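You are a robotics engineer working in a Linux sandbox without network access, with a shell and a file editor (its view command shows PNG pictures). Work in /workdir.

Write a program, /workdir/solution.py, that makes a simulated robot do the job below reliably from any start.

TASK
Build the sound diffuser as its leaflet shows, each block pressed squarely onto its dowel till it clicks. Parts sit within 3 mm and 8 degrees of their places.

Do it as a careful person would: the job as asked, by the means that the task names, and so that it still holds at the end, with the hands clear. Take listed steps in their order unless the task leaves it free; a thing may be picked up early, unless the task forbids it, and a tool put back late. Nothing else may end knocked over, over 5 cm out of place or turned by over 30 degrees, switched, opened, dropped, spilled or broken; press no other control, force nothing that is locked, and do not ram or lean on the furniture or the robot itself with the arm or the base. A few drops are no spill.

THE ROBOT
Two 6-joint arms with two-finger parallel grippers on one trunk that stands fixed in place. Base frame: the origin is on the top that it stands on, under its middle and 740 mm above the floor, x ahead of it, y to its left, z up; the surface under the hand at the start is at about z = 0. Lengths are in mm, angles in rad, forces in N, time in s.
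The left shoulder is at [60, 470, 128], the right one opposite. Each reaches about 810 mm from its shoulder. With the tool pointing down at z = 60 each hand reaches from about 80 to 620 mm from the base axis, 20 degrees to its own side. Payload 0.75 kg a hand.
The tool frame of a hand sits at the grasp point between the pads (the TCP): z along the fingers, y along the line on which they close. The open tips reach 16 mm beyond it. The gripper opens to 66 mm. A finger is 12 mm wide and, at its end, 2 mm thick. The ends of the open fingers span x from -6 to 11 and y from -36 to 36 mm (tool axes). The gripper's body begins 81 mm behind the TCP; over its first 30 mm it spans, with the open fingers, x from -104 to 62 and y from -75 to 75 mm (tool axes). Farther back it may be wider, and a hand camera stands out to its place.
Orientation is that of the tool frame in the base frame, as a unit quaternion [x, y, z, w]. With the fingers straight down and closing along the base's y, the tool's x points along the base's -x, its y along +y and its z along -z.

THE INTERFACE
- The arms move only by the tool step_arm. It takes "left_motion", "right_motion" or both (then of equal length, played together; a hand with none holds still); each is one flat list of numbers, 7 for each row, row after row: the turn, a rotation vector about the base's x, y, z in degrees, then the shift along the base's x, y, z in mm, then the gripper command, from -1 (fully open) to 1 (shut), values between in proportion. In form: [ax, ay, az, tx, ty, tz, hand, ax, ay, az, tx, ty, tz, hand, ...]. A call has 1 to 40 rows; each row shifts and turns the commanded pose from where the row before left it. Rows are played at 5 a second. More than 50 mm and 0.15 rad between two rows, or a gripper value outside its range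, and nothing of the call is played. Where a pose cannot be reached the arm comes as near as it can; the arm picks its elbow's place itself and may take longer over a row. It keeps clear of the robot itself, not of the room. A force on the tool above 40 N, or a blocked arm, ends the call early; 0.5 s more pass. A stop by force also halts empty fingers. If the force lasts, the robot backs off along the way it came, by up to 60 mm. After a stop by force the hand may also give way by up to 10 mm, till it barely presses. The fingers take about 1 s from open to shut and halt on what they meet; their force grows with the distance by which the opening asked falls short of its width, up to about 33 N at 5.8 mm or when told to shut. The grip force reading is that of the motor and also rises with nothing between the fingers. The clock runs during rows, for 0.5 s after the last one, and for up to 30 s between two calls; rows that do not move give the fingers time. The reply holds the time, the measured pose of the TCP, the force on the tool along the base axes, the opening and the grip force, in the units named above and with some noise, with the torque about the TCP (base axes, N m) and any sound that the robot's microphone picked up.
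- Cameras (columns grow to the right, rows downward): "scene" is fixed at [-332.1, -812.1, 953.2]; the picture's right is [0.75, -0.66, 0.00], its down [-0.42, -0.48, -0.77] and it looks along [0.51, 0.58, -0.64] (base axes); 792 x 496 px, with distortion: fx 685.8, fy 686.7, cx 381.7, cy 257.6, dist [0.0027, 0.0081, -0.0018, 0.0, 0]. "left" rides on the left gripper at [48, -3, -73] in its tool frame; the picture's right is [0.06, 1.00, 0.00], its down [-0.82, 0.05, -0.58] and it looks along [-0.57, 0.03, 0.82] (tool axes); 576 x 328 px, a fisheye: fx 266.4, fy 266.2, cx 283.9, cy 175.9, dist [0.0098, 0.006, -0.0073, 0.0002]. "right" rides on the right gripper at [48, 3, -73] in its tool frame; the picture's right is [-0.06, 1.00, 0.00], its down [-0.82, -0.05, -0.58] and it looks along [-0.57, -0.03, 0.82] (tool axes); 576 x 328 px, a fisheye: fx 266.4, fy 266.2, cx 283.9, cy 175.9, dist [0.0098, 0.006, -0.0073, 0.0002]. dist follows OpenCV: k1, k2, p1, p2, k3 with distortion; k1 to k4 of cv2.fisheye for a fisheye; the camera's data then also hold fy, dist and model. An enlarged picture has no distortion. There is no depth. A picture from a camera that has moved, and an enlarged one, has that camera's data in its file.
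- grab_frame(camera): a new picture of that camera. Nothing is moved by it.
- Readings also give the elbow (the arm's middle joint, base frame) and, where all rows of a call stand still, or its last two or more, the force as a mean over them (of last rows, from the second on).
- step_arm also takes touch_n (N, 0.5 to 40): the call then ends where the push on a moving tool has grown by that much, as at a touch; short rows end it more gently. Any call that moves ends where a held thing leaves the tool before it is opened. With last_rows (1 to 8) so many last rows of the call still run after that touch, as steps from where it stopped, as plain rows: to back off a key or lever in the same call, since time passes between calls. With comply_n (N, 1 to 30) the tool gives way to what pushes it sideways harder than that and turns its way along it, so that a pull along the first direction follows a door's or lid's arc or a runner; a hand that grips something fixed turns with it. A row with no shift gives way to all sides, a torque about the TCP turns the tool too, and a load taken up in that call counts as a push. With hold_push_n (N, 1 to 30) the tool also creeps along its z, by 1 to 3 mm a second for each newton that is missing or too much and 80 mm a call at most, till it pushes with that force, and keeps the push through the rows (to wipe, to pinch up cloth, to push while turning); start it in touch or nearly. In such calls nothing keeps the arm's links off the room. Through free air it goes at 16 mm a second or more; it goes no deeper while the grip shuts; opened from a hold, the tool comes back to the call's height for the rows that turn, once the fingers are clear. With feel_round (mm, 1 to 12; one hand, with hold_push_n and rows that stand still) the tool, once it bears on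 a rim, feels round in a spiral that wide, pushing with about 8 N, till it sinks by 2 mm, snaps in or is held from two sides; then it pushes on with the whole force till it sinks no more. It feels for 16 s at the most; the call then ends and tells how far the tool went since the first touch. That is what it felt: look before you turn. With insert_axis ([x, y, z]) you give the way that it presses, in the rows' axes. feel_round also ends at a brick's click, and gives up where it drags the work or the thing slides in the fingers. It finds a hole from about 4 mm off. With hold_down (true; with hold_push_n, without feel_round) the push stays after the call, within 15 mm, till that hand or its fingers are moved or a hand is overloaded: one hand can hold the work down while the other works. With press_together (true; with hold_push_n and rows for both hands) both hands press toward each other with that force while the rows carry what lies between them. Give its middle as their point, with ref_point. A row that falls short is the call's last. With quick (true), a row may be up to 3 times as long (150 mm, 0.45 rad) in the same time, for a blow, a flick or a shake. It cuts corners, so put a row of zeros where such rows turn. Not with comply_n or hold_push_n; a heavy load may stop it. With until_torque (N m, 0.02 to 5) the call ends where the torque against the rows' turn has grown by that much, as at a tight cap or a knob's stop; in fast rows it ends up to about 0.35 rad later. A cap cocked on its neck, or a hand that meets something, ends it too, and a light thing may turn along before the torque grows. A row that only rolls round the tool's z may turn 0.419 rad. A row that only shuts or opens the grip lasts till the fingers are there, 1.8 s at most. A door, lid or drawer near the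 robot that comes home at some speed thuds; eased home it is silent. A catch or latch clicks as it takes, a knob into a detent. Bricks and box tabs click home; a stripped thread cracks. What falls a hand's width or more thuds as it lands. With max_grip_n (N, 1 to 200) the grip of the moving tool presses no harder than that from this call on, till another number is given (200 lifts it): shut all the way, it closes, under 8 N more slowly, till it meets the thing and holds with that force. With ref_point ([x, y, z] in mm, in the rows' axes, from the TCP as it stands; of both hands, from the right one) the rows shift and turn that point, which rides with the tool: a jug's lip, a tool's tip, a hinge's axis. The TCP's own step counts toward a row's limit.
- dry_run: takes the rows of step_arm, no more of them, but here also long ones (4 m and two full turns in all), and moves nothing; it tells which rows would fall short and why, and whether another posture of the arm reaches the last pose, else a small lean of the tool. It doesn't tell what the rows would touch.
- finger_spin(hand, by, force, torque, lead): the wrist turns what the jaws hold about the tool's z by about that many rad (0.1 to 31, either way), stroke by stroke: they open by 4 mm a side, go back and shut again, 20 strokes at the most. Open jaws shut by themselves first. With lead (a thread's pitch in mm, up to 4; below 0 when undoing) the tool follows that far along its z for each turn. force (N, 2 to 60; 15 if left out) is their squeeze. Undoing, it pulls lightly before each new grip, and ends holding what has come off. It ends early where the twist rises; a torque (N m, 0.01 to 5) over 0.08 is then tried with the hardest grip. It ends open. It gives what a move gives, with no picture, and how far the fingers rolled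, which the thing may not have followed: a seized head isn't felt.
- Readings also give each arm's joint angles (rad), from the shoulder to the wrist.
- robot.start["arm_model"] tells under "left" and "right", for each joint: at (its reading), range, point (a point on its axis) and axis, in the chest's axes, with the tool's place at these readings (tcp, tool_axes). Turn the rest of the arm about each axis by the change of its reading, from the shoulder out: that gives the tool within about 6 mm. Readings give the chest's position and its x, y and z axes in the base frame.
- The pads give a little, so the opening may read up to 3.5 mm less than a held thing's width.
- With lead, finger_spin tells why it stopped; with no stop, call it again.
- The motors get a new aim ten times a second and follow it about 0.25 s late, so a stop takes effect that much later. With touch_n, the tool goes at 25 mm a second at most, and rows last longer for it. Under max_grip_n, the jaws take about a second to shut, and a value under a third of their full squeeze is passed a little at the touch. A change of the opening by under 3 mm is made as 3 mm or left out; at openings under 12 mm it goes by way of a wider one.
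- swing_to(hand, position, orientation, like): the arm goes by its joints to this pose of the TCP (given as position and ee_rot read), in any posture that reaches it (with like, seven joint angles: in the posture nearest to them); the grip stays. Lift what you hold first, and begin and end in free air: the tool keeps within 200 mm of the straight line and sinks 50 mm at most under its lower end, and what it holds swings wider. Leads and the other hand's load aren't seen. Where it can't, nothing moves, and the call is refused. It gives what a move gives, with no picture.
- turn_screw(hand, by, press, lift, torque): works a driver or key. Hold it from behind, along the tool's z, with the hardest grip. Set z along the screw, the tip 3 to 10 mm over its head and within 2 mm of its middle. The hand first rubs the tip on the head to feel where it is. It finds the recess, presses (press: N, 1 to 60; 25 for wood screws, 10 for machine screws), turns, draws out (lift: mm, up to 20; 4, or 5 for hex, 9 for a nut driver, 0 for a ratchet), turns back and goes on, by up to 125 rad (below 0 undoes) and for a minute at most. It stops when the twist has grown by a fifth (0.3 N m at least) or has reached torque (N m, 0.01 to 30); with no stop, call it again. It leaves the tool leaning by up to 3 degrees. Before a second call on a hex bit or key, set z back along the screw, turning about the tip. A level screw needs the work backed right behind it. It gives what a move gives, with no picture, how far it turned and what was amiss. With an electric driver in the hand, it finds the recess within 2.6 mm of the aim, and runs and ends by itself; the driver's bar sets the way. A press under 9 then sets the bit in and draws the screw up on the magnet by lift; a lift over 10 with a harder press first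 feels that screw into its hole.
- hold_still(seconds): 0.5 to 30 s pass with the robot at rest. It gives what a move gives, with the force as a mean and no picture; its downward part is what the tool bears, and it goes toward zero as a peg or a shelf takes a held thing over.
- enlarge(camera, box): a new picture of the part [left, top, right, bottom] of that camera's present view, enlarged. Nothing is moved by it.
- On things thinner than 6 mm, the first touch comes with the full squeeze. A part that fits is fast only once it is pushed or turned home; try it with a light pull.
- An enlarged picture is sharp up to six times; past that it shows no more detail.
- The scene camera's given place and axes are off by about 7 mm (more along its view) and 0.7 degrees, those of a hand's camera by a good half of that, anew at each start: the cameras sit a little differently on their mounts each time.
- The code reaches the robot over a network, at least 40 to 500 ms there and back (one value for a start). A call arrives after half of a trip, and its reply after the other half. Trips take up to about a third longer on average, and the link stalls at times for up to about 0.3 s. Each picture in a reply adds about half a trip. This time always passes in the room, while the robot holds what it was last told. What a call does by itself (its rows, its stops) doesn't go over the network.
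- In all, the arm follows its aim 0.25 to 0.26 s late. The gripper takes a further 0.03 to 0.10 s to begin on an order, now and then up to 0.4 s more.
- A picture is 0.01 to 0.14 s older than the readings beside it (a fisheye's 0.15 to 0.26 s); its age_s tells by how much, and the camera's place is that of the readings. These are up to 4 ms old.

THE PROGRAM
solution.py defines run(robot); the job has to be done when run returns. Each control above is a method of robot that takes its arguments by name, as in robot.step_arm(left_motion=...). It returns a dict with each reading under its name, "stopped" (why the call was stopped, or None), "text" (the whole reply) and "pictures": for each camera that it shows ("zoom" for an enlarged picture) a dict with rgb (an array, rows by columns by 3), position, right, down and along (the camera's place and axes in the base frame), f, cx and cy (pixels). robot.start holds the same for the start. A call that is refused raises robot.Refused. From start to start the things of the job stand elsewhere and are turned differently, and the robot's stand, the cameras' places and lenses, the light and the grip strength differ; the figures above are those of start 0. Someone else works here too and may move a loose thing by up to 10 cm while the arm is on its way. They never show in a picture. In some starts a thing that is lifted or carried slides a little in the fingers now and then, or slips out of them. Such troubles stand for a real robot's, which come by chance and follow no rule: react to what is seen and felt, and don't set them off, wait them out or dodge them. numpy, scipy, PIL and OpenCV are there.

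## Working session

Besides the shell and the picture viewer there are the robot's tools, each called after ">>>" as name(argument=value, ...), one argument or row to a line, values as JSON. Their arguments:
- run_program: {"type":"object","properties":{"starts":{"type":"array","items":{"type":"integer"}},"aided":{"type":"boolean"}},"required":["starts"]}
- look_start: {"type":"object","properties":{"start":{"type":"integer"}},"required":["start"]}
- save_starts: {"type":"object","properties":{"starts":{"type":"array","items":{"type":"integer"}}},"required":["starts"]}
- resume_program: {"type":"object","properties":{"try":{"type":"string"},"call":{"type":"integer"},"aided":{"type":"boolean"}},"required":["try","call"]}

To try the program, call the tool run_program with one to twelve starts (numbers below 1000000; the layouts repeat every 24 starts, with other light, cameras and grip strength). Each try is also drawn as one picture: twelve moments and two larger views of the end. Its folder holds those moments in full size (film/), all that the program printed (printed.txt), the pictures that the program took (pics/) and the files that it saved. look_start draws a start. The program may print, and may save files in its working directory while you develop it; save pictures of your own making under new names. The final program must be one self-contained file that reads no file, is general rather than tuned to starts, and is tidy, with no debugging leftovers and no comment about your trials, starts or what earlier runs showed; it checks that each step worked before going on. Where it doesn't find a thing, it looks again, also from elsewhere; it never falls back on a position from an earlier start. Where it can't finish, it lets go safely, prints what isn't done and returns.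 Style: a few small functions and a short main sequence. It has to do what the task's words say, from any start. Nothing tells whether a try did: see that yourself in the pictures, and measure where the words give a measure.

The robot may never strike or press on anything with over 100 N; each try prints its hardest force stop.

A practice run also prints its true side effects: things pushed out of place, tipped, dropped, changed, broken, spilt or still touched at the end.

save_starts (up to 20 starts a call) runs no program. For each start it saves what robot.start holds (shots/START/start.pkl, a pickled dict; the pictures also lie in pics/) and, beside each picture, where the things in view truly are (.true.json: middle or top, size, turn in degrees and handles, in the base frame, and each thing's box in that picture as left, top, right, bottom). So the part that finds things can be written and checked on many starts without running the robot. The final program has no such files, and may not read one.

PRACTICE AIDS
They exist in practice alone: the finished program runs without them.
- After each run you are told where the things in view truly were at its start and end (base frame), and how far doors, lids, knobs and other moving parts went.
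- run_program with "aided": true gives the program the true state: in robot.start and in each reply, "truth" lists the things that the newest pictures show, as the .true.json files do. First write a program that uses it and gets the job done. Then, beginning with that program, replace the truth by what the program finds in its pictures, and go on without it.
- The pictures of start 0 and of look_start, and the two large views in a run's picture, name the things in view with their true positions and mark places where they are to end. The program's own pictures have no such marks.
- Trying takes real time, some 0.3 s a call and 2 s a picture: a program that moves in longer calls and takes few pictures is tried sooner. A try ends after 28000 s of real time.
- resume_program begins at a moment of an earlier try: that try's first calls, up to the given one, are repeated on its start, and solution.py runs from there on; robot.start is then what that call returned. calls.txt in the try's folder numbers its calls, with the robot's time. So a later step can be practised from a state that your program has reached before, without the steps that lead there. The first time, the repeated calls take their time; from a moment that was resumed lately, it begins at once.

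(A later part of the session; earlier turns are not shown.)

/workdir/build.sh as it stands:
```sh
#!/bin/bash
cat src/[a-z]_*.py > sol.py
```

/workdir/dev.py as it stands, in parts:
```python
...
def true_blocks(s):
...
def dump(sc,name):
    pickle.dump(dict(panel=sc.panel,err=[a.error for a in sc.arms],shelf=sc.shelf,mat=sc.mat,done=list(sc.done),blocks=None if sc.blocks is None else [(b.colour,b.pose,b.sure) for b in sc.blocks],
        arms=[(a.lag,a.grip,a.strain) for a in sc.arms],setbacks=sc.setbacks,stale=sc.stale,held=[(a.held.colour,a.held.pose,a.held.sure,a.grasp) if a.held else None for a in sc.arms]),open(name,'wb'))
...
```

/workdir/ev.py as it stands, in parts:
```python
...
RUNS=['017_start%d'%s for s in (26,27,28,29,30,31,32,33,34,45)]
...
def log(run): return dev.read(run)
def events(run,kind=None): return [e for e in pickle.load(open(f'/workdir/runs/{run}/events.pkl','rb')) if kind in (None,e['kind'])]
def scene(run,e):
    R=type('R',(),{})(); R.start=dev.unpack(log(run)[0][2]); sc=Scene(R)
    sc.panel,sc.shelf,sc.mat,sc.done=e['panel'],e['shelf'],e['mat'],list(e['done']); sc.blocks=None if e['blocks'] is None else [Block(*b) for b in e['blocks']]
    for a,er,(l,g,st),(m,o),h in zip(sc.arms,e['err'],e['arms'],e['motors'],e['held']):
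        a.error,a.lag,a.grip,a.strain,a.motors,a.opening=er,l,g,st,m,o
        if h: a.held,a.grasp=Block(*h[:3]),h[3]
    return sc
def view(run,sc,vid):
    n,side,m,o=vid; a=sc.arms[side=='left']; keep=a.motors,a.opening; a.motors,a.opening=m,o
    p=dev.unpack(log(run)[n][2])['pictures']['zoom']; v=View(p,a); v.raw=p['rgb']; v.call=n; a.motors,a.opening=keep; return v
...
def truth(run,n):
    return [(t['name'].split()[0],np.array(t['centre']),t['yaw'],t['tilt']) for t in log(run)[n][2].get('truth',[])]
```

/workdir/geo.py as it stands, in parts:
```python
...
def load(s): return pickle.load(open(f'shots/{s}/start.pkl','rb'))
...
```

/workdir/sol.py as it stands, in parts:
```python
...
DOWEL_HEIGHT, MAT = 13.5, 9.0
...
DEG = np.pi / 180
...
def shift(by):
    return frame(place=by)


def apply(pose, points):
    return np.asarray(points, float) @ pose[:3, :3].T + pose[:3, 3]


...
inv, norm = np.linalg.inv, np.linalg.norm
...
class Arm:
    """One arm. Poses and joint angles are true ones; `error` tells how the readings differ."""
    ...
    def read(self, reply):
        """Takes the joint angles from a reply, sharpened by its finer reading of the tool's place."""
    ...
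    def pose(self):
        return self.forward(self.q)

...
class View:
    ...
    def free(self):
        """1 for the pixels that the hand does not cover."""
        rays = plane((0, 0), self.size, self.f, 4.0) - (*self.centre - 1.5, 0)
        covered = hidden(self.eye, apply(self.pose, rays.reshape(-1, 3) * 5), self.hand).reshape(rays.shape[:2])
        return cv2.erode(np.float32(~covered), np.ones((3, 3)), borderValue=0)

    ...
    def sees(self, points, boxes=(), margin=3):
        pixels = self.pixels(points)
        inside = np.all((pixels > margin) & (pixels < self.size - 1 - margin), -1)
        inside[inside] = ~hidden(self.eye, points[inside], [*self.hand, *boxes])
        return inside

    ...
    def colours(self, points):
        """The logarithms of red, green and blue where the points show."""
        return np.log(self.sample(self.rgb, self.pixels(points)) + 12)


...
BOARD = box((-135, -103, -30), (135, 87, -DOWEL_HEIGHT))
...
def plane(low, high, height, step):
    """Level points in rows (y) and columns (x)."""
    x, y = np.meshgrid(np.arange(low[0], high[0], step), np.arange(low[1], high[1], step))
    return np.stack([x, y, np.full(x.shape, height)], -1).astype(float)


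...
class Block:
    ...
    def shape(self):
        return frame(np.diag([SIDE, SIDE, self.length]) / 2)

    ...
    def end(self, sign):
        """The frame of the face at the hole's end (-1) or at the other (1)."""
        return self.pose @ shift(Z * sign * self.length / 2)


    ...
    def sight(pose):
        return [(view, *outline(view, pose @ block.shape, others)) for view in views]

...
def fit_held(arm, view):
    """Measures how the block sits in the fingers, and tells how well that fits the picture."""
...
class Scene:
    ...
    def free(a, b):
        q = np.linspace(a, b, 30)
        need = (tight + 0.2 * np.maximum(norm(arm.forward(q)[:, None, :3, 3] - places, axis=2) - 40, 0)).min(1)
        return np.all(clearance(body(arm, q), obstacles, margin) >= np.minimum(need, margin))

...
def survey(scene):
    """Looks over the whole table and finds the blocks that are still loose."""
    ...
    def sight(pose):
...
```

View /workdir/pics/r1.png

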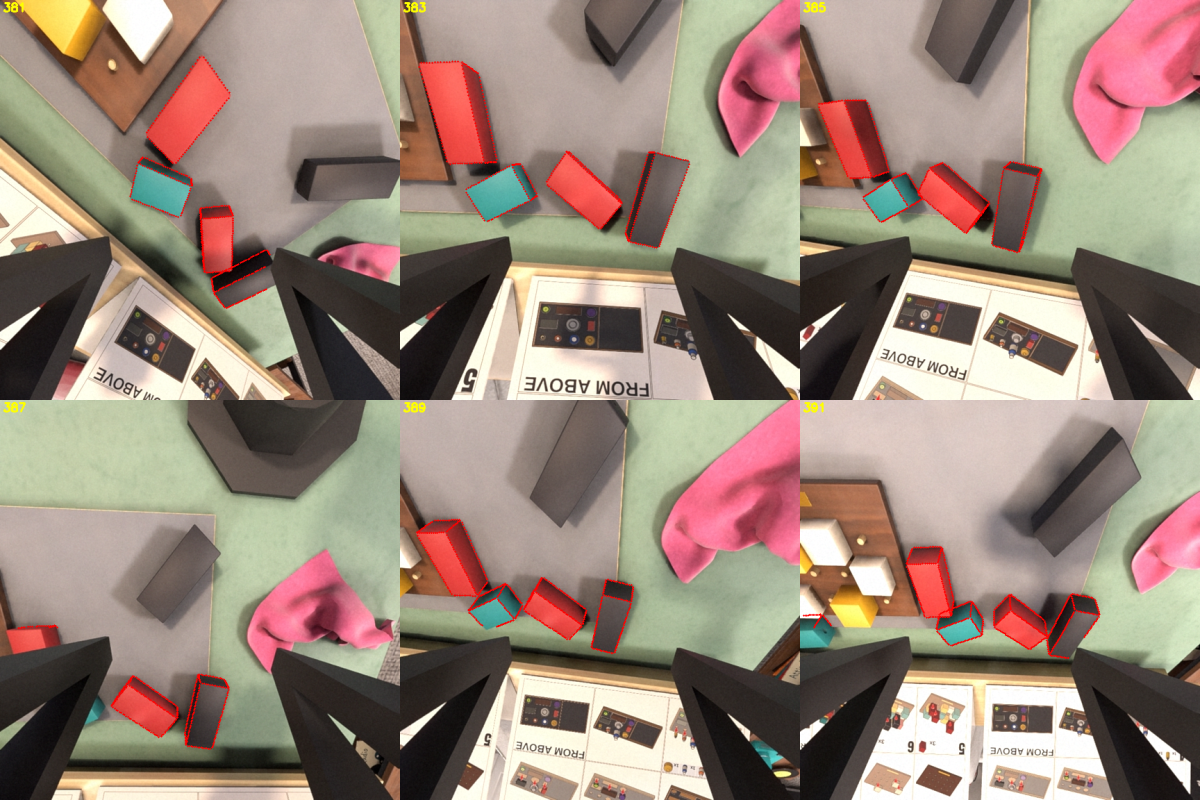

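```bash
cd /workdir
for s in 26 27 28 29 30 31 32 33 34 45; do echo "== $s"; grep -B3 -m3 ">>> Setback" runs/017_start$s/out.txt | grep -v "^--$" | cut -c1-130 | grep "take\|>>>\|seat\|set_down"; done; sed -n 1,3p runs/017_start30/calls.txt | cut -c1-300; grep -o "heard[^,]*" runs/017_start33/calls.txt | sort | uniq -c
```

```text
== 26
152 take left white S [359.6 320.   18.2] tilt 0/0 open 66.0 cost 1.8 grasp [-0. -0. 15.]
164 >>> Setback: the left arm stopped in row 7 (left hand): the held thing left the tool; the commanded pose is now the measured o
200 >>> Setback: the panel is not to be seen
234 >>> Setback: the panel is not to be seen
== 27
436 >>> Setback: the teal block is no longer where it was
474 >>> Setback: the teal block is no longer where it was
510 >>> Setback: the teal block is no longer where it was
== 28
118 take left white S [272.1 277.6  24.3] tilt -30/0 open 66.0 cost 2.5 grasp [ 5.  -0.  13.7]
121 >>> Setback: the white block is no longer where it was
169 set_down [232. 395.  24.] tilt -30/0
185 >>> Setback: the left arm stopped in row 2 (left hand): the force on the tool passed its limit at 47 N (the readings are from 
== 29
302 take right yellow S [ 353.4 -326.1   33.2] tilt 0/0 open 66.0 cost 0.0 grasp [-0.  0. 14.]
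315 >>> Setback: the fingers missed the yellow block
659 set_down [ 304. -365.   31.] tilt -1/0
676 >>> Setback: the right arm stopped in row 2 (right hand): the force on the tool passed its limit at 40 N (the readings are fro
1009 >>> Setback: the black block is no longer where it was
== 30
353 take right teal L [ 461.9 -288.4   29.3] tilt 30/0 open 60.0 cost 2.0 grasp [16.5  0.  14.5]
356 >>> Setback: the teal block is no longer where it was
539 >>> Setback: no teal block can be taken
573 >>> Setback: no teal block can be taken
== 31
500 take right teal L [ 277.1 -315.2   31. ] tilt 45/0 open 66.0 cost 1.5 grasp [13.4  0.  18.4]
510 >>> Setback: the fingers met something at the teal block
547 take right teal L [ 277.4 -315.7   30.8] tilt 45/0 open 66.0 cost 1.5 grasp [13.4  0.  18.4]
554 >>> Setback: the fingers met something at the teal block
590 take right teal L [ 277.1 -315.7   31.2] tilt 45/0 open 66.0 cost 1.6 grasp [13.4  0.  18.4]
600 >>> Setback: the fingers met something at the teal block
== 32
538 set_down [ 304. -421.   31.] tilt 29/0
555 >>> Setback: the teal block did not come down on level ground
556 set_down [ 304. -421.   31.] tilt 30/0
570 >>> Setback: the teal block did not come down on level ground
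571 set_down [ 172. -179.   22.] tilt 35/0
589 >>> Setback: the teal block did not come down on level ground
== 33
327 take right yellow S [ 316.3 -386.1   33.7] tilt 0/-1 open 66.0 cost 0.0 grasp [-0.  0. 14.]
330 >>> Setback: the yellow block is no longer where it was
666 take right red S [165.9  21.8  45. ] tilt 0/0 open 66.0 cost 0.0 grasp [ 0.  0. 34.]
679 >>> Setback: the right arm stopped in row 7 (right hand): the held thing left the tool; the commanded pose is now the measured
903 >>> Setback: no red block is to be seen
== 34
114 >>> Setback: the left arm stopped in row 2 (left hand): the force on the tool passed its limit at 40 N (the readings are from 
115 set_down [280. 399.  31.] tilt 30/0
131 >>> Setback: the left arm stopped in row 2 (left hand): the force on the tool passed its limit at 41 N (the readings are from 
132 set_down [280. 399.  31.] tilt 35/0
145 >>> Setback: the white block did not come down on level ground
== 45
93 seat [419.4 -19.8  55.4] tilt -15/0
96 >>> Setback: the panel is no longer where it was
97 set_down [154.  230.4  15. ] tilt -13/0
113 >>> Setback: the white block did not come down on level ground
114 set_down [153.  340.3  15. ] tilt -15/0
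128 >>> Setback: the left arm stopped in row 2 (left hand): the force on the tool passed its limit at 48 N (the readings are from 
1 2.3 s step_arm
2 8.0 s step_arm
3 8.4 s enlarge
```

```bash
cd /workdir && cat > r2.py <<'E'
from ev import *
for run in RUNS:
    L=log(run); print('==',run); last={}; gap={}
    for i,(n,k,r) in enumerate(L):
        if r.get('heard') and 'snap' not in str(r['heard']): print('  ',i,'heard',r['heard'])
        if r.get('stopped'): print('  ',i,'stopped',r['stopped'][:80],[ (s,r[s+'_position'],'%d rows'%(len(k[s+'_motion'])//7)) for s in ('left','right') if s+'_motion' in k])
    E=events(run)
    for e in E:
        if e['kind'] in('confirm','find_hole') and 'result' not in e:
            b=e['blocks'][e['block']]; n=e['n']
            T={}
            for j in range(n,min(n+45,len(L))):
                for t in truth(run,j):
                    if t[0]==b[0]: T[tuple(np.round(t[1]/4))]=t
            new=[t for t in T.values() if min(norm(t[1]-bb[1][:3,3]) for bb in e['blocks'])>9 and norm(t[1]-b[1][:3,3])<130]
            if new: print('  ',n,e['kind'],b[0],b[1][:3,3],'->',[(t[1],t[2],t[3]) for t in new],'mat',e['mat'][:2,3])
E
python3 r2.py 2>&1 | cut -c1-220 | awk '!s[$0]++' | head -70
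```

```text
== 017_start26
   164 stopped stopped in row 7 (left hand): the held thing left the tool; the commanded pose i [('left', [364.8, 327.3, 97.0], '7 rows')]
== 017_start27
   913 stopped stopped in row 2 (left hand): the force on the tool passed its limit at 43 N (th [('left', [295.9, 316.7, 26.3], '2 rows')]
   928 stopped stopped in row 2 (left hand): the force on the tool passed its limit at 46 N (th [('left', [177.7, 222.5, 17.4], '2 rows')]
== 017_start28
   184 stopped stopped in row 2 (left hand): the force on the tool passed its limit at 47 N (th [('left', [237.5, 401.3, 22.5], '2 rows')]
== 017_start29
   675 stopped stopped in row 2 (right hand): the force on the tool passed its limit at 40 N (t [('right', [282.1, -349.2, 25.8], '2 rows')]
   1006 find_hole black [466.8 349.5  64.2] -> [(array([478., 344.,  64.]), -88.0, 0)] mat [370. -24.]
== 017_start30
   356 confirm teal [ 461.9 -288.4   29.3] -> [(array([ 408., -299.,   31.]), 173.0, 90)] mat [354.  -4.]
== 017_start31
== 017_start32
== 017_start33
   679 stopped stopped in row 7 (right hand): the held thing left the tool; the commanded pose  [('right', [162.6, 11.8, 137.6], '7 rows')]
   330 confirm yellow [ 316.3 -386.1   33.7] -> [(array([ 296., -302.,   34.]), -162.0, 0)] mat [364. -32.]
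== 017_start34
   114 stopped stopped in row 2 (left hand): the force on the tool passed its limit at 40 N (th [('left', [339.0, 26.4, 99.5], '2 rows')]
   130 stopped stopped in row 2 (left hand): the force on the tool passed its limit at 41 N (th [('left', [293.3, 402.5, 49.2], '2 rows')]
   215 heard thud
   215 stopped stopped in row 6 (left hand): the held thing left the tool; the commanded pose i [('left', [348.6, 475.1, 187.4], '35 rows')]
== 017_start45
   127 stopped stopped in row 2 (left hand): the force on the tool passed its limit at 48 N (th [('left', [142.9, 335.7, 16.6], '2 rows')]
```

```bash
cd /workdir && cat geo.py | head -30; cat > r3.py <<'E'
import glob,pickle,numpy as np,geo
from sol import *
np.set_printoptions(suppress=True,linewidth=250,precision=1)
for d in sorted(glob.glob('runs/01[4-7]_*')):
    fs=sorted(glob.glob(d+'/s[0-9]*.pkl'),key=lambda f:int(f.split('/s')[-1][:-4]))
    if not fs: continue
    s=pickle.load(open(fs[0],'rb')); st=int(d.split('start')[1].split('_')[0])
    p=[t for t in geo.truth(st%24) if 'diff' in t['name']][0]
    if s['mat'] is None: continue
    E=inv(s['shelf']); print(d[5:],st%24,p['centre'],p['yaw'],'panel',(s['panel']@BOARD)[:3,3],'shelf x %.0f yaw %.1f'%(s['shelf'][0,3],np.arctan2(s['shelf'][1,0],s['shelf'][0,0])/DEG),'mat in shelf',apply(E,s['mat'][:3,3])[:2],'panel in shelf',apply(E,(s['panel']@BOARD)[:3,3])[:2])
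E
python3 r3.py
```

```text
import numpy as np, cv2, pickle, json
def load(s): return pickle.load(open(f'shots/{s}/start.pkl','rb'))
def truth(s):
    th={}
    for c in ('scene','left','right'):
        for t in json.load(open(f'shots/{s}/pics/000_{c}.true.json'))['things']:
            th[(t['name'],tuple(t['centre']))]=t
    return list(th.values())
def proj(p,P):
    P=np.asarray(P,float); R=np.array([p['right'],p['down'],p['along']],float)
    c=(P-np.array(p['position']))@R.T
    x,y,z=c[...,0],c[...,1],c[...,2]
    m=p.get('model')
    if m=='fisheye':
        r=np.hypot(x,y)+1e-9; th=np.arctan2(r,z); k=p['dist']
        td=th*(1+k[0]*th**2+k[1]*th**4+k[2]*th**6+k[3]*th**8)
        a,b=x/r*td,y/r*td
    elif m=='radial':
        a,b=x/z,y/z; r2=a*a+b*b; k=p['dist']; g=1+k[0]*r2+k[1]*r2**2+k[4]*r2**3
        a,b=a*g+2*k[2]*a*b+k[3]*(r2+2*a*a), b*g+k[2]*(r2+2*b*b)+2*k[3]*a*b
    else: a,b=x/z,y/z
    return np.stack([p['f']*a+p['cx'],p.get('fy',p['f'])*b+p['cy']],-1)
014_start14 14 [377.0, 26.0, 25.0] -90.0 panel [382.8  26.7  17.8] shelf x 544 yaw 0.0 mat in shelf [-172.   24.] panel in shelf [-161.2   26.7]
014_start16 16 [391.0, 21.0, 25.0] 89.0 panel [386.4  16.3  17.8] shelf x 536 yaw -0.5 mat in shelf [-188.    4.] panel in shelf [-149.8   19.7]
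015_start14 14 [377.0, 26.0, 25.0] -90.0 panel [381.9  27.4  17.6] shelf x 544 yaw 0.0 mat in shelf [-172.   28.] panel in shelf [-162.1   27.4]
015_start16 16 [391.0, 21.0, 25.0] 89.0 panel [385.9  16.6  17.8] shelf x 536 yaw -0.5 mat in shelf [-188.    4.] panel in shelf [-150.3   20. ]
016_start16 16 [391.0, 21.0, 25.0] 89.0 panel [386.5  16.8  17.7] shelf x 536 yaw -0.5 mat in shelf [-188.    4.] panel in shelf [-149.7   20.2]
017_start26 2 [375.0, -80.0, 25.0] -90.0 panel [357.3 -91.9  26.7] shelf x 526 yaw 0.5 mat in shelf [-176.  -92.] panel in shelf [-169.6  -95. ]
017_start27 3 [375.0, -80.0, 25.0] -90.0 panel [375.5 -83.8  17.6] shelf x 540 yaw -1.0 mat in shelf [-172.  -76.] panel in shelf [-163.1  -77.2]
017_start28 4 [420.0, 90.0, 23.0] 93.0 panel [413.1  90.4  18.2] shelf x 484 yaw 0.0 mat in shelf [-164.   76.] panel in shelf [-70.9  90.4]
017_start29 5 [416.0, -57.0, 25.0] -175.0 panel [409.2 -55.4  17.7] shelf x 534 yaw 0.0 mat in shelf [-164.  -24.] panel in shelf [-124.8  -55.4]
017_start30 6 [366.0, -4.0, 25.0] -88.0 panel [365.6  -3.9  17.1] shelf x 538 yaw 0.0 mat in shelf [-184.   -4.] panel in shelf [-172.4   -3.9]
017_start31 7 [397.0, 11.0, 25.0] -180.0 panel [395.5  12.5  18.1] shelf x 538 yaw 0.5 mat in shelf [-176.   24.] panel in shelf [-142.4    9.1]
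017_start32 8 [365.0, -109.0, 25.0] -177.0 panel [ 370.5 -110.    18.4] shelf x 546 yaw 0.0 mat in shelf [-176.  -80.] panel in shelf [-175.5 -110. ]
017_start33 9 [362.0, -11.0, 25.0] 171.0 panel [361.2 -10.7  18.1] shelf x 540 yaw 0.0 mat in shelf [-176.  -32.] panel in shelf [-178.8  -10.7]
017_start34 10 [362.0, 65.0, 25.0] 11.0 panel [359.8  67.2  18. ] shelf x 488 yaw 0.0 mat in shelf [-164.   80.] panel in shelf [-128.2   67.2]
017_start45 21 [367.0, 19.0, 25.0] -89.0 panel [364.6  24.6  17.2] shelf x 538 yaw 0.5 mat in shelf [-184.   20.] panel in shelf [-173.2   21.4]
```

```bash
cd /workdir && cat > r4.py <<'E'
from ev import *
rows=[]
def stats(tag,V,blocks,others):
    for v in V:
        L=np.log(v.rgb+12).mean(-1)[::4,::4][:v.free.shape[0],:v.free.shape[1]]; med=np.median(L[v.free[:L.shape[0],:L.shape[1]]>0])
        for b in blocks:
            if b.colour in('black','white'):
                P=apply(b.end(1) if b.standing and b.pose[2,2]>0 else b.end(-1) if b.standing else shift(b.place+22*Z),plane((-12,-12),(13,13),0,8).reshape(-1,3))
                s=v.sees(P,[o.solid for o in blocks if o is not b]+others)
                if s.sum()>8: c=v.colours(P)[s].mean(0); rows.append((tag,b.colour,c.mean(),c.mean()-med,c[0]-c[1],c[1]-c[2],v.arm.side))
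        P=plane((240,-350),(450,350),MAT,20).reshape(-1,3); s=v.sees(P,[o.solid for o in blocks]+others); c=v.colours(P)[s]
        g=(np.abs(c[:,0]-c[:,1]-.05)<.15)&(np.abs(c[:,1]-c[:,2])<.2)
        for x in c[g][::5]: rows.append((tag,'mat',x.mean(),x.mean()-med,x[0]-x[1],x[1]-x[2],v.arm.side))
for run in RUNS[1:]:
    e=events(run,'find_blocks')[0]; sc=scene(run,e); V=[view(run,sc,v) for v in e['views']]
    B=[Block(c,p) for c,p in e['result']]; T=dev.true_blocks(int(run.split('start')[1]))
    print(run,len(B),[(t.colour,t.place) for t in T if min(norm(t.place-b.place) for b in B)>15])
    B+=[t for t in T if min(norm(t.place-b.place) for b in B)>15]
    stats(run,V,B,[sc.panel@BOARD])
for run in dev.SURVEYS:
    sc,VV,_=dev.survey(run); stats(run,VV[0]+VV[1],dev.true_blocks(int(run.split('start')[1])),[sc.panel@BOARD])
np.set_printoptions(precision=2)
for c in('black','mat','white'):
    A=np.array([r[2:6] for r in rows if r[1]==c]); print(c,len(A)); print(np.percentile(A,[0,1,5,25,50,75,95,99,100],axis=0).T)
E
python3 r4.py
```

```text
017_start27 15 []
017_start28 15 []
017_start29 15 []
017_start30 14 [('black', array([267., 363.,  31.]))]
017_start31 15 []
017_start32 15 []
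017_start33 15 []
017_start34 15 []
017_start45 15 []
black 298
[[ 3.55  3.69  3.86  4.08  4.22  4.36  4.53  4.67  4.74]
 [-1.24 -1.15 -0.93 -0.68 -0.58 -0.47 -0.31 -0.21 -0.1 ]
 [ 0.03  0.04  0.04  0.06  0.08  0.1   0.16  0.17  0.17]
 [-0.07 -0.06 -0.04 -0.    0.03  0.06  0.09  0.1   0.11]]
mat 4251
[[ 2.59  3.6   4.15  4.6   4.8   4.95  5.14  5.23  5.51]
 [-2.12 -1.15 -0.57 -0.14 -0.01  0.1   0.24  0.34  0.76]
 [-0.1   0.    0.02  0.04  0.07  0.1   0.15  0.17  0.2 ]
 [-0.13 -0.05 -0.04  0.    0.04  0.08  0.12  0.13  0.19]]
white 259
[[ 4.89  5.03  5.16  5.37  5.48  5.55  5.59  5.59  5.59]
 [-0.11  0.27  0.38  0.5   0.56  0.66  0.77  0.83  0.89]
 [-0.   -0.   -0.    0.    0.05  0.08  0.13  0.17  0.18]
 [-0.   -0.   -0.    0.07  0.1   0.14  0.2   0.2   0.2 ]]
```

```bash
cd /workdir && cat > r5.py <<'E'
from ev import *
import collections
out=collections.defaultdict(list)
for run in RUNS[1:]:
    L=log(run)
    for e in events(run,'advance'):
        if 'end' not in e: continue
        sc=scene(run,e); a=sc.arms[e['side']=='left']; h=lambda:(apply(a.pose,e['point'])-apply(e['goal'],e['point']))@e['way']
        seq=[(h(),np.array(L[e['n']][2].get(a.side+'_ft_force',[np.nan]*3))@e['way'])]
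        for i in range(e['n']+1,e['end']+1):
            a.read(L[i][2]); seq.append((h(),np.array(L[i][2][a.side+'_ft_force'])@e['way']))
        key=(e['caller'],e['stride'],e['steer'],bool(e['result']))
        out[key].append((run[-2:],e['n'],np.array(seq)))
pickle.dump(dict(out),open('adv.pkl','wb'))
for k,v in sorted(out.items()):
    m=[s[1:,1].max() for _,_,s in v if len(s)>1]; lo=[s[1:,1].min() for _,_,s in v if len(s)>1]
    print(k,len(v),'maxF',np.percentile(m,[0,10,50,90,97,100]),'minF',np.percentile(lo,[0,50,100]))
for k in sorted(out):
    v=sorted([x for x in out[k] if len(x[2])>1],key=lambda x:-x[2][1:,1].max())
    print(k)
    for r,n,s in v[:3]+v[len(v)//2:len(v)//2+1]: print('   ',r,n,' '.join('%.1f/%.0f'%tuple(x) for x in s[-9:]))
E
python3 r5.py
```

```text
('lower_onto_dowel', 3, True, False) 216 maxF [-2.3  1.6  3.2  5.4  7.3 10. ] minF [-7.9  1.2  5.6]
('lower_onto_dowel', 3, True, True) 16 maxF [ 4.2  4.5  6.6 12.1 13.  13.6] minF [-5.  -0.5  2.9]
('lower_onto_dowel', 4, False, False) 73 maxF [-0.2  3.3  5.3 10.5 13.2 15.2] minF [-1.2  3.1  4.3]
('lower_onto_dowel', 4, False, True) 15 maxF [ 5.6  8.5 13.  15.8 19.8 22.2] minF [-5.9  3.2  8.8]
('lower_onto_dowel', 12, True, False) 232 maxF [-3.4  0.   2.7  4.2  6.2  7.5] minF [-4.1  2.   7.5]
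('lower_onto_dowel', 12, True, True) 2 maxF [6.7 6.8 7.3 7.9 8.  8. ] minF [-0.2  0.3  0.9]
('press_again', 5, True, True) 3 maxF [13.9 14.  14.3 15.5 15.7 15.8] minF [0.1 0.7 1.9]
('set_down', 3, True, False) 6 maxF [ 4.2  5.4 21.6 27.6 28.9 29.4] minF [0.4 2.3 3.3]
('set_down', 3, True, True) 63 maxF [ 4.9  8.  14.1 24.1 26.2 38.7] minF [-2.   2.2  5. ]
('set_down', 12, True, False) 75 maxF [ 2.5  3.1  3.7  4.4  4.6 22.5] minF [-4.9  2.   3.9]
('take', 10, True, False) 156 maxF [2.4 3.8 4.3 4.9 5.5 7.5] minF [-2.3  2.8  5.3]
('take', 10, True, True) 4 maxF [4.2 4.4 5.1 5.4 5.4 5.4] minF [-7.2 -7.1 -6.2]
('lower_onto_dowel', 3, True, False)
    28 1072 6.4/-3 4.3/2 1.9/3 1.6/10 -0.8/3
    28 455 9.4/4 6.6/3 2.0/3 1.7/6 1.6/6 1.4/10 -6.3/1
    30 343 4.1/-0 3.2/9 1.0/4
    27 699 6.9/2 3.8/1 1.2/2 -0.0/3
('lower_onto_dowel', 3, True, True)
    32 329 3.7/-1 1.9/0 1.9/8 1.8/13 1.4/14 1.5/3
    29 227 9.0/-1 7.5/3 5.1/3 3.0/7 2.1/10 1.3/8 1.4/12 1.4/10 0.0/4
    33 228 6.8/-4 5.0/2 4.7/5 3.9/12 3.9/9 8.1/-4
    29 102 4.9/3 2.8/3 2.3/5 2.0/5 2.0/6 2.1/6 2.8/1
('lower_onto_dowel', 4, False, False)
    32 700 8.8/4 4.4/2 1.6/9 1.6/13 1.1/15 1.0/15
    31 927 7.3/-2 5.5/3 1.2/5 1.3/6 1.3/10 1.0/14
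    31 115 7.7/0 3.8/4 1.4/6 1.2/9 1.1/10 1.0/13
    27 106 5.8/4 3.1/3 0.1/5
('lower_onto_dowel', 4, False, True)
    32 209 9.0/8 9.1/14 3.8/11 3.8/16 3.1/22 3.0/9
    29 235 8.5/4 4.6/6 4.5/13 4.4/16 4.5/7
    28 284 9.3/3 5.9/2 4.1/6 4.0/10 3.8/15 3.9/7
    32 146 9.1/2 5.6/4 2.0/6 1.9/6 1.9/10 1.8/10 1.6/13 1.6/8
('lower_onto_dowel', 12, True, False)
    31 1186 9.8/nan -0.8/8
    29 1249 10.1/nan -1.2/7
    28 1045 11.5/nan -0.4/6
    28 1169 10.7/5 -0.8/3
('lower_onto_dowel', 12, True, True)
    34 97 18.0/nan 6.4/-0 4.1/7 4.1/8 4.2/4
    34 104 12.2/nan 5.6/3 5.3/7 5.7/1
    34 104 12.2/nan 5.6/3 5.3/7 5.7/1
('press_again', 5, True, True)
    32 345 42.2/2 38.2/3 33.4/3 27.8/3 23.0/4 18.7/4 16.6/11 16.3/16 16.5/9
    27 215 42.3/4 37.8/3 31.4/3 27.8/4 22.9/3 18.4/3 16.0/9 15.8/14 16.1/4
    29 247 43.3/4 39.6/3 33.1/4 29.2/3 24.0/3 18.6/5 15.8/7 15.6/14 15.8/7
    27 215 42.3/4 37.8/3 31.4/3 27.8/4 22.9/3 18.4/3 16.0/9 15.8/14 16.1/4
('set_down', 3, True, False)
    45 104 18.6/4 14.5/3 12.3/4 10.7/12 10.5/23 9.4/26 6.2/26 2.8/25 0.7/29
    32 763 15.0/6 14.8/10 14.7/20 13.6/24 11.0/23 8.5/25 6.8/24 3.9/26 0.7/25
    32 545 15.6/3 13.4/5 13.0/13 12.3/22 11.0/24 7.9/26 4.8/25 1.8/25 -0.3/25
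    32 597 15.9/2 13.5/2 10.8/5 7.7/3 4.6/4 2.3/8 1.9/13 1.3/16 0.9/18
('set_down', 3, True, True)
    32 578 14.2/3 11.5/3 9.8/10 9.2/15 5.4/13 5.0/20 4.6/31 4.5/39 4.7/15
    33 737 19.2/2 15.4/2 13.9/7 13.4/16 13.2/23 12.4/27 12.4/2
    28 1106 18.6/3 14.8/2 12.7/9 12.5/12 12.4/19 12.4/26 12.4/12
    29 191 18.3/4 15.8/3 14.0/7 13.9/9 14.0/14 13.9/7
('set_down', 12, True, False)
    34 118 46.0/nan 32.5/3 20.2/3 7.6/3 5.5/16 2.6/23 0.5/22
    28 629 58.0/nan 43.2/4 31.7/5 19.5/4 6.6/3 -1.1/0
    32 377 56.3/nan 45.1/4 32.4/3 20.4/5 8.3/3 -0.0/4
    29 661 58.5/nan 44.0/2 32.9/4 20.9/3 8.8/2 -0.0/3
('take', 10, True, False)
    28 924 58.1/5 48.2/5 37.7/6 28.5/7 18.4/8 8.3/6 -0.3/7
    33 491 58.0/5 47.6/5 37.8/5 27.7/5 18.1/5 8.5/7 0.9/5
    30 397 57.5/-1 51.2/4 40.4/5 30.4/5 20.2/6 10.4/4 -0.2/5
    28 1032 64.2/-5 55.3/3 45.0/4 35.8/4 25.6/4 16.1/4 5.4/4 -0.4/4
('take', 10, True, True)
    31 593 54.7/5 44.0/5 42.5/5 35.4/4 34.1/5 33.9/5 39.4/-7
    31 503 55.6/4 45.5/5 35.1/4 25.4/5 23.1/5 22.7/5 29.4/-7
    31 639 55.6/4 51.5/5 51.0/3 57.3/-7
    31 639 55.6/4 51.5/5 51.0/3 57.3/-7
```

```bash
cd /workdir
for s in 26 27 28 29 30 31 32 33 34 45; do echo -n "$s: "; awk '/ take /{side=substr($3,1,1)} / held /{print side $NF}' runs/017_start$s/out.txt | sort | uniq -c | awk '{printf "%s×%s ",$2,$1}'; echo; done
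cat > r6.py <<'E'
from ev import *
import glob
for run in RUNS:
    S=pickle.load(open(f'runs/{run}/sight.pkl','rb')) if 0 else None
print(open('q6.py').read())
E
python3 r6.py | head -30
```

```text
26: l43.0×4 lone×1 
27: l43.0×6 l43.2×6 l43.5×2 l43.7×3 r43.0×12 r43.2×10 r43.5×2 
28: l42.8×5 l43.0×6 l43.2×28 l43.4×2 r42.8×4 r43.0×4 r43.2×6 
29: l43.0×2 l43.1×8 l43.2×4 r42.9×6 r43.0×10 r43.1×9 r43.2×10 r43.3×2 
30: l42.9×2 l43.0×2 l43.2×6 r42.9×6 r43.0×6 r43.2×2 
31: l42.8×2 l43.2×26 r42.8×6 r43.2×16 r43.6×2 
32: l43.0×8 l43.4×2 r42.8×6 r43.0×30 
33: l43.0×14 l43.6×2 r42.9×6 r43.0×12 r43.2×2 rone×1 
34: l42.9×9 l43.2×3 lone×1 
45: l43.0×1 l43.2×3 
import sys; sys.path.insert(0,'/workdir')
import dev,sol017 as sol,numpy as np,pickle; from sol017 import *
np.set_printoptions(suppress=True,linewidth=250,precision=1)
for s in sys.argv[1:]:
    run='017_start'+s; R=dev.Replay(run); sc=Scene(R); S=[]
    look=sol.look
    def look2(arm,*a,**k):
        v=look(arm,*a,**k); v.call=R.n; return v
    sol.look=look2
    for a in sc.arms: learn_arm(sc,a,S)
    sol.look=look
    print(s,'n',len(S),'panel',sc.panel[:3,3],'tilt',sc.panel[2,:2]/DEG)
    for a in sc.arms: print('  ',a.side,a.error[:6]*1e3,a.error[6:9]*1e3,a.error[9:12],a.error[12:15]*1e3,a.error[15:])
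    out=[]
    for v,p,c in S:
        off=(v.pixels(apply(sc.panel,DOWELS))-p)[c]/v.f*1e3; out.append('%d%s:%d/%.1f/%.1f'%(v.call,v.arm.side[0],c.sum(),norm(off.mean(0)),(off-off.mean(0)).std()))
    print('  ',' '.join(out),flush=True)
    pickle.dump([(v.call,v.arm.side,v.motors,v.opening,p,c) for v,p,c in S],open(f'runs/{run}/sight.pkl','wb'))
```

```bash
cd /workdir && ./build.sh && cat > r7.py <<'E'
from ev import *
import sol
for run in RUNS[1:]:
    for e in events(run,'fit_held'):
        if e['view'][3]>43.25 or e['n']%13==0:
            out=[]
            for force in (False,True):
                sol.Arm.askew=property(lambda s:force)
                sc=scene(run,e); v=view(run,sc,e['view']); a=v.arm; q=fit_held(a,v); G=a.grasp; side=G[:3,np.abs(G[1,:3]).argmax()]; side=side*np.sign(side[1])
                out.append('q%.2f rx%5.1f rz%5.1f %s'%(q,side[2]/DEG,-side[0]/DEG,G[:3,3]))
            print(run[-2:],e['n'],a.held.colour[0],e['view'][3],' | '.join(out))
E
python3 r7.py
```

```text
27 169 w 43.0 q0.87 rx -0.1 rz -0.1 [-3.7  0.2 15.2] | q0.90 rx -1.0 rz -0.3 [-3.7  0.4 15.2]
27 247 y 43.0 q0.81 rx  0.5 rz -0.1 [ 0.5 -0.  13.5] | q0.85 rx  1.1 rz  0.0 [ 0.6 -0.2 13.5]
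27 558 t 43.5 q0.96 rx  0.1 rz -0.4 [19.1  0.8  3.5] | q0.96 rx  0.3 rz -0.3 [19.1  0.8  3.5]
27 561 t 43.5 q0.94 rx  0.1 rz -0.4 [18.6  0.9  4.1] | q0.95 rx  0.2 rz -0.4 [18.6  0.9  4.1]
27 779 r 43.5 q0.93 rx  0.0 rz -0.0 [28.4 -0.2  5.2] | q0.94 rx  0.1 rz -0.0 [28.4 -0.2  5.1]
27 781 r 43.5 q0.96 rx  0.0 rz  0.1 [28.1 -0.2  5.3] | q0.96 rx  0.2 rz  0.1 [28.1 -0.3  5.3]
27 806 r 43.2 q0.85 rx -0.2 rz  0.1 [21.3  0.3 26.2] | q0.85 rx -0.4 rz -0.0 [21.3  0.4 26.2]
27 898 r 43.7 q0.68 rx  0.7 rz -1.7 [-29.6   2.2  -1.7] | q0.84 rx  3.7 rz -1.5 [-29.6   1.5  -1.8]
27 900 r 43.7 q0.71 rx  0.7 rz -1.8 [-29.4   1.9  -1.4] | q0.86 rx  3.0 rz -1.5 [-29.4   1.3  -1.4]
27 918 r 43.7 q0.66 rx  0.5 rz -1.2 [-28.6   2.2  -6.4] | q0.82 rx  4.1 rz -0.7 [-28.5   1.3  -6.7]
28 169 w 43.2 q0.79 rx  0.0 rz  0.4 [ 3.2  0.1 13.4] | q0.79 rx  0.0 rz  0.4 [ 3.2  0.1 13.4]
28 702 r 43.2 q0.81 rx -0.3 rz -0.2 [ 5.8  0.3 32. ] | q0.82 rx -0.3 rz -0.2 [ 5.8  0.3 32. ]
28 814 r 43.4 q0.76 rx  0.0 rz  0.3 [-28.9  -0.1  10.6] | q0.78 rx  0.0 rz  0.3 [-28.9  -0.1  10.7]
28 817 r 43.4 q0.86 rx -0.2 rz  0.5 [-29.3  -0.2  10.8] | q0.86 rx -0.2 rz  0.5 [-29.3  -0.2  10.8]
28 871 r 43.2 q0.75 rx -0.1 rz -0.1 [-1.6 -0.1 33. ] | q0.75 rx -0.1 rz -0.1 [-1.6 -0.1 33. ]
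28 936 b 43.2 q0.83 rx -0.2 rz -0.4 [-36.8   0.3  23. ] | q0.83 rx -0.4 rz -0.4 [-36.8   0.4  23. ]
28 962 b 43.2 q0.79 rx  0.3 rz  0.1 [ 9.8 -0.1 41.5] | q0.79 rx  0.3 rz  0.2 [ 9.8 -0.2 41.5]
28 1157 b 43.2 q0.77 rx -0.0 rz  0.3 [ 0.3  0.1 45.3] | q0.77 rx -0.0 rz  0.3 [ 0.3  0.1 45.3]
29 559 t 43.0 q0.93 rx  0.1 rz -0.1 [-0.5  0.   5.3] | q0.93 rx  0.3 rz -0.0 [-0.5 -0.   5.3]
29 958 b 43.3 q0.79 rx -0.9 rz  0.2 [17.7  0.5 36.6] | q0.82 rx -1.3 rz -0.3 [17.8  0.7 36.6]
29 960 b 43.3 q0.84 rx -0.9 rz  0.3 [17.9  0.4 36.5] | q0.82 rx -1.2 rz -0.1 [17.9  0.5 36.5]
29 1248 b 43.2 q0.72 rx -0.5 rz  0.0 [-1.4  0.4 43. ] | q0.71 rx -0.5 rz -0.0 [-1.4  0.4 43. ]
30 156 w 43.2 q0.78 rx -0.2 rz  0.1 [-0.1 -0.5 14.8] | q0.79 rx -0.5 rz  0.1 [-0.1 -0.4 14.9]
31 1066 b 43.2 q0.83 rx -0.9 rz  0.1 [20.6  0.5 42. ] | q0.85 rx -1.2 rz -0.2 [20.6  0.6 42.1]
31 1130 b 43.6 q0.94 rx -0.1 rz  0.4 [37.5  0.2 13.6] | q0.94 rx -0.5 rz  0.2 [37.5  0.3 13.6]
31 1132 b 43.6 q0.92 rx -0.0 rz  0.5 [37.7  0.4 14. ] | q0.91 rx -0.3 rz  0.4 [37.7  0.5 14. ]
31 1183 b 43.2 q0.79 rx  0.6 rz -0.1 [ 8.9 -0.6 40.8] | q0.78 rx  0.6 rz -0.0 [ 8.9 -0.6 40.8]
32 234 y 42.8 q0.82 rx  0.4 rz  0.2 [ 0.5 -0.3 12.2] | q0.83 rx  0.5 rz  0.2 [ 0.5 -0.4 12.2]
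32 273 y 42.8 q0.77 rx  0.5 rz  0.3 [ 0.3 -0.1 11.4] | q0.84 rx  0.8 rz  0.3 [ 0.4 -0.2 11.5]
32 312 y 42.8 q0.79 rx  0.2 rz  0.2 [-0.5  0.1 12.5] | q0.80 rx  0.2 rz  0.2 [-0.5  0.1 12.5]
32 377 t 43.0 q0.91 rx  0.1 rz -0.1 [19.3 -0.1  7.9] | q0.91 rx  0.4 rz  0.0 [19.3 -0.2  7.9]
32 403 t 43.0 q0.79 rx -0.1 rz  0.3 [-0.8 -0.4 24.3] | q0.79 rx -0.2 rz  0.3 [-0.8 -0.4 24.3]
32 725 r 43.4 q0.94 rx -0.1 rz  0.8 [30.7  0.3  0.6] | q0.94 rx -0.3 rz  0.7 [30.7  0.4  0.6]
32 728 r 43.4 q0.90 rx -0.1 rz  0.9 [30.5  0.5  0.9] | q0.93 rx -0.5 rz  0.9 [30.5  0.6  0.9]
32 936 r 43.0 q0.84 rx -0.0 rz -0.0 [ 5.5  0.4 29.4] | q0.86 rx -0.0 rz  0.0 [ 5.5  0.4 29.4]
33 143 w 43.0 q0.79 rx -0.1 rz  0.1 [-0.8 -0.   9.7] | q0.79 rx -0.1 rz  0.1 [-0.8 -0.   9.7]
33 184 w 43.6 q0.49 rx  0.3 rz -0.2 [ 1.4  0.6 12.9] | q0.77 rx  4.7 rz  0.0 [ 1.5 -0.  12.7]
33 186 w 43.6 q0.52 rx  0.2 rz -0.3 [ 1.1  0.4 12.4] | q0.80 rx  4.8 rz -0.0 [ 1.3 -0.3 12.3]
33 299 y 42.9 q0.85 rx  0.1 rz  0.3 [-0.   0.  13.8] | q0.86 rx  0.2 rz  0.3 [-0.  -0.  13.8]
```

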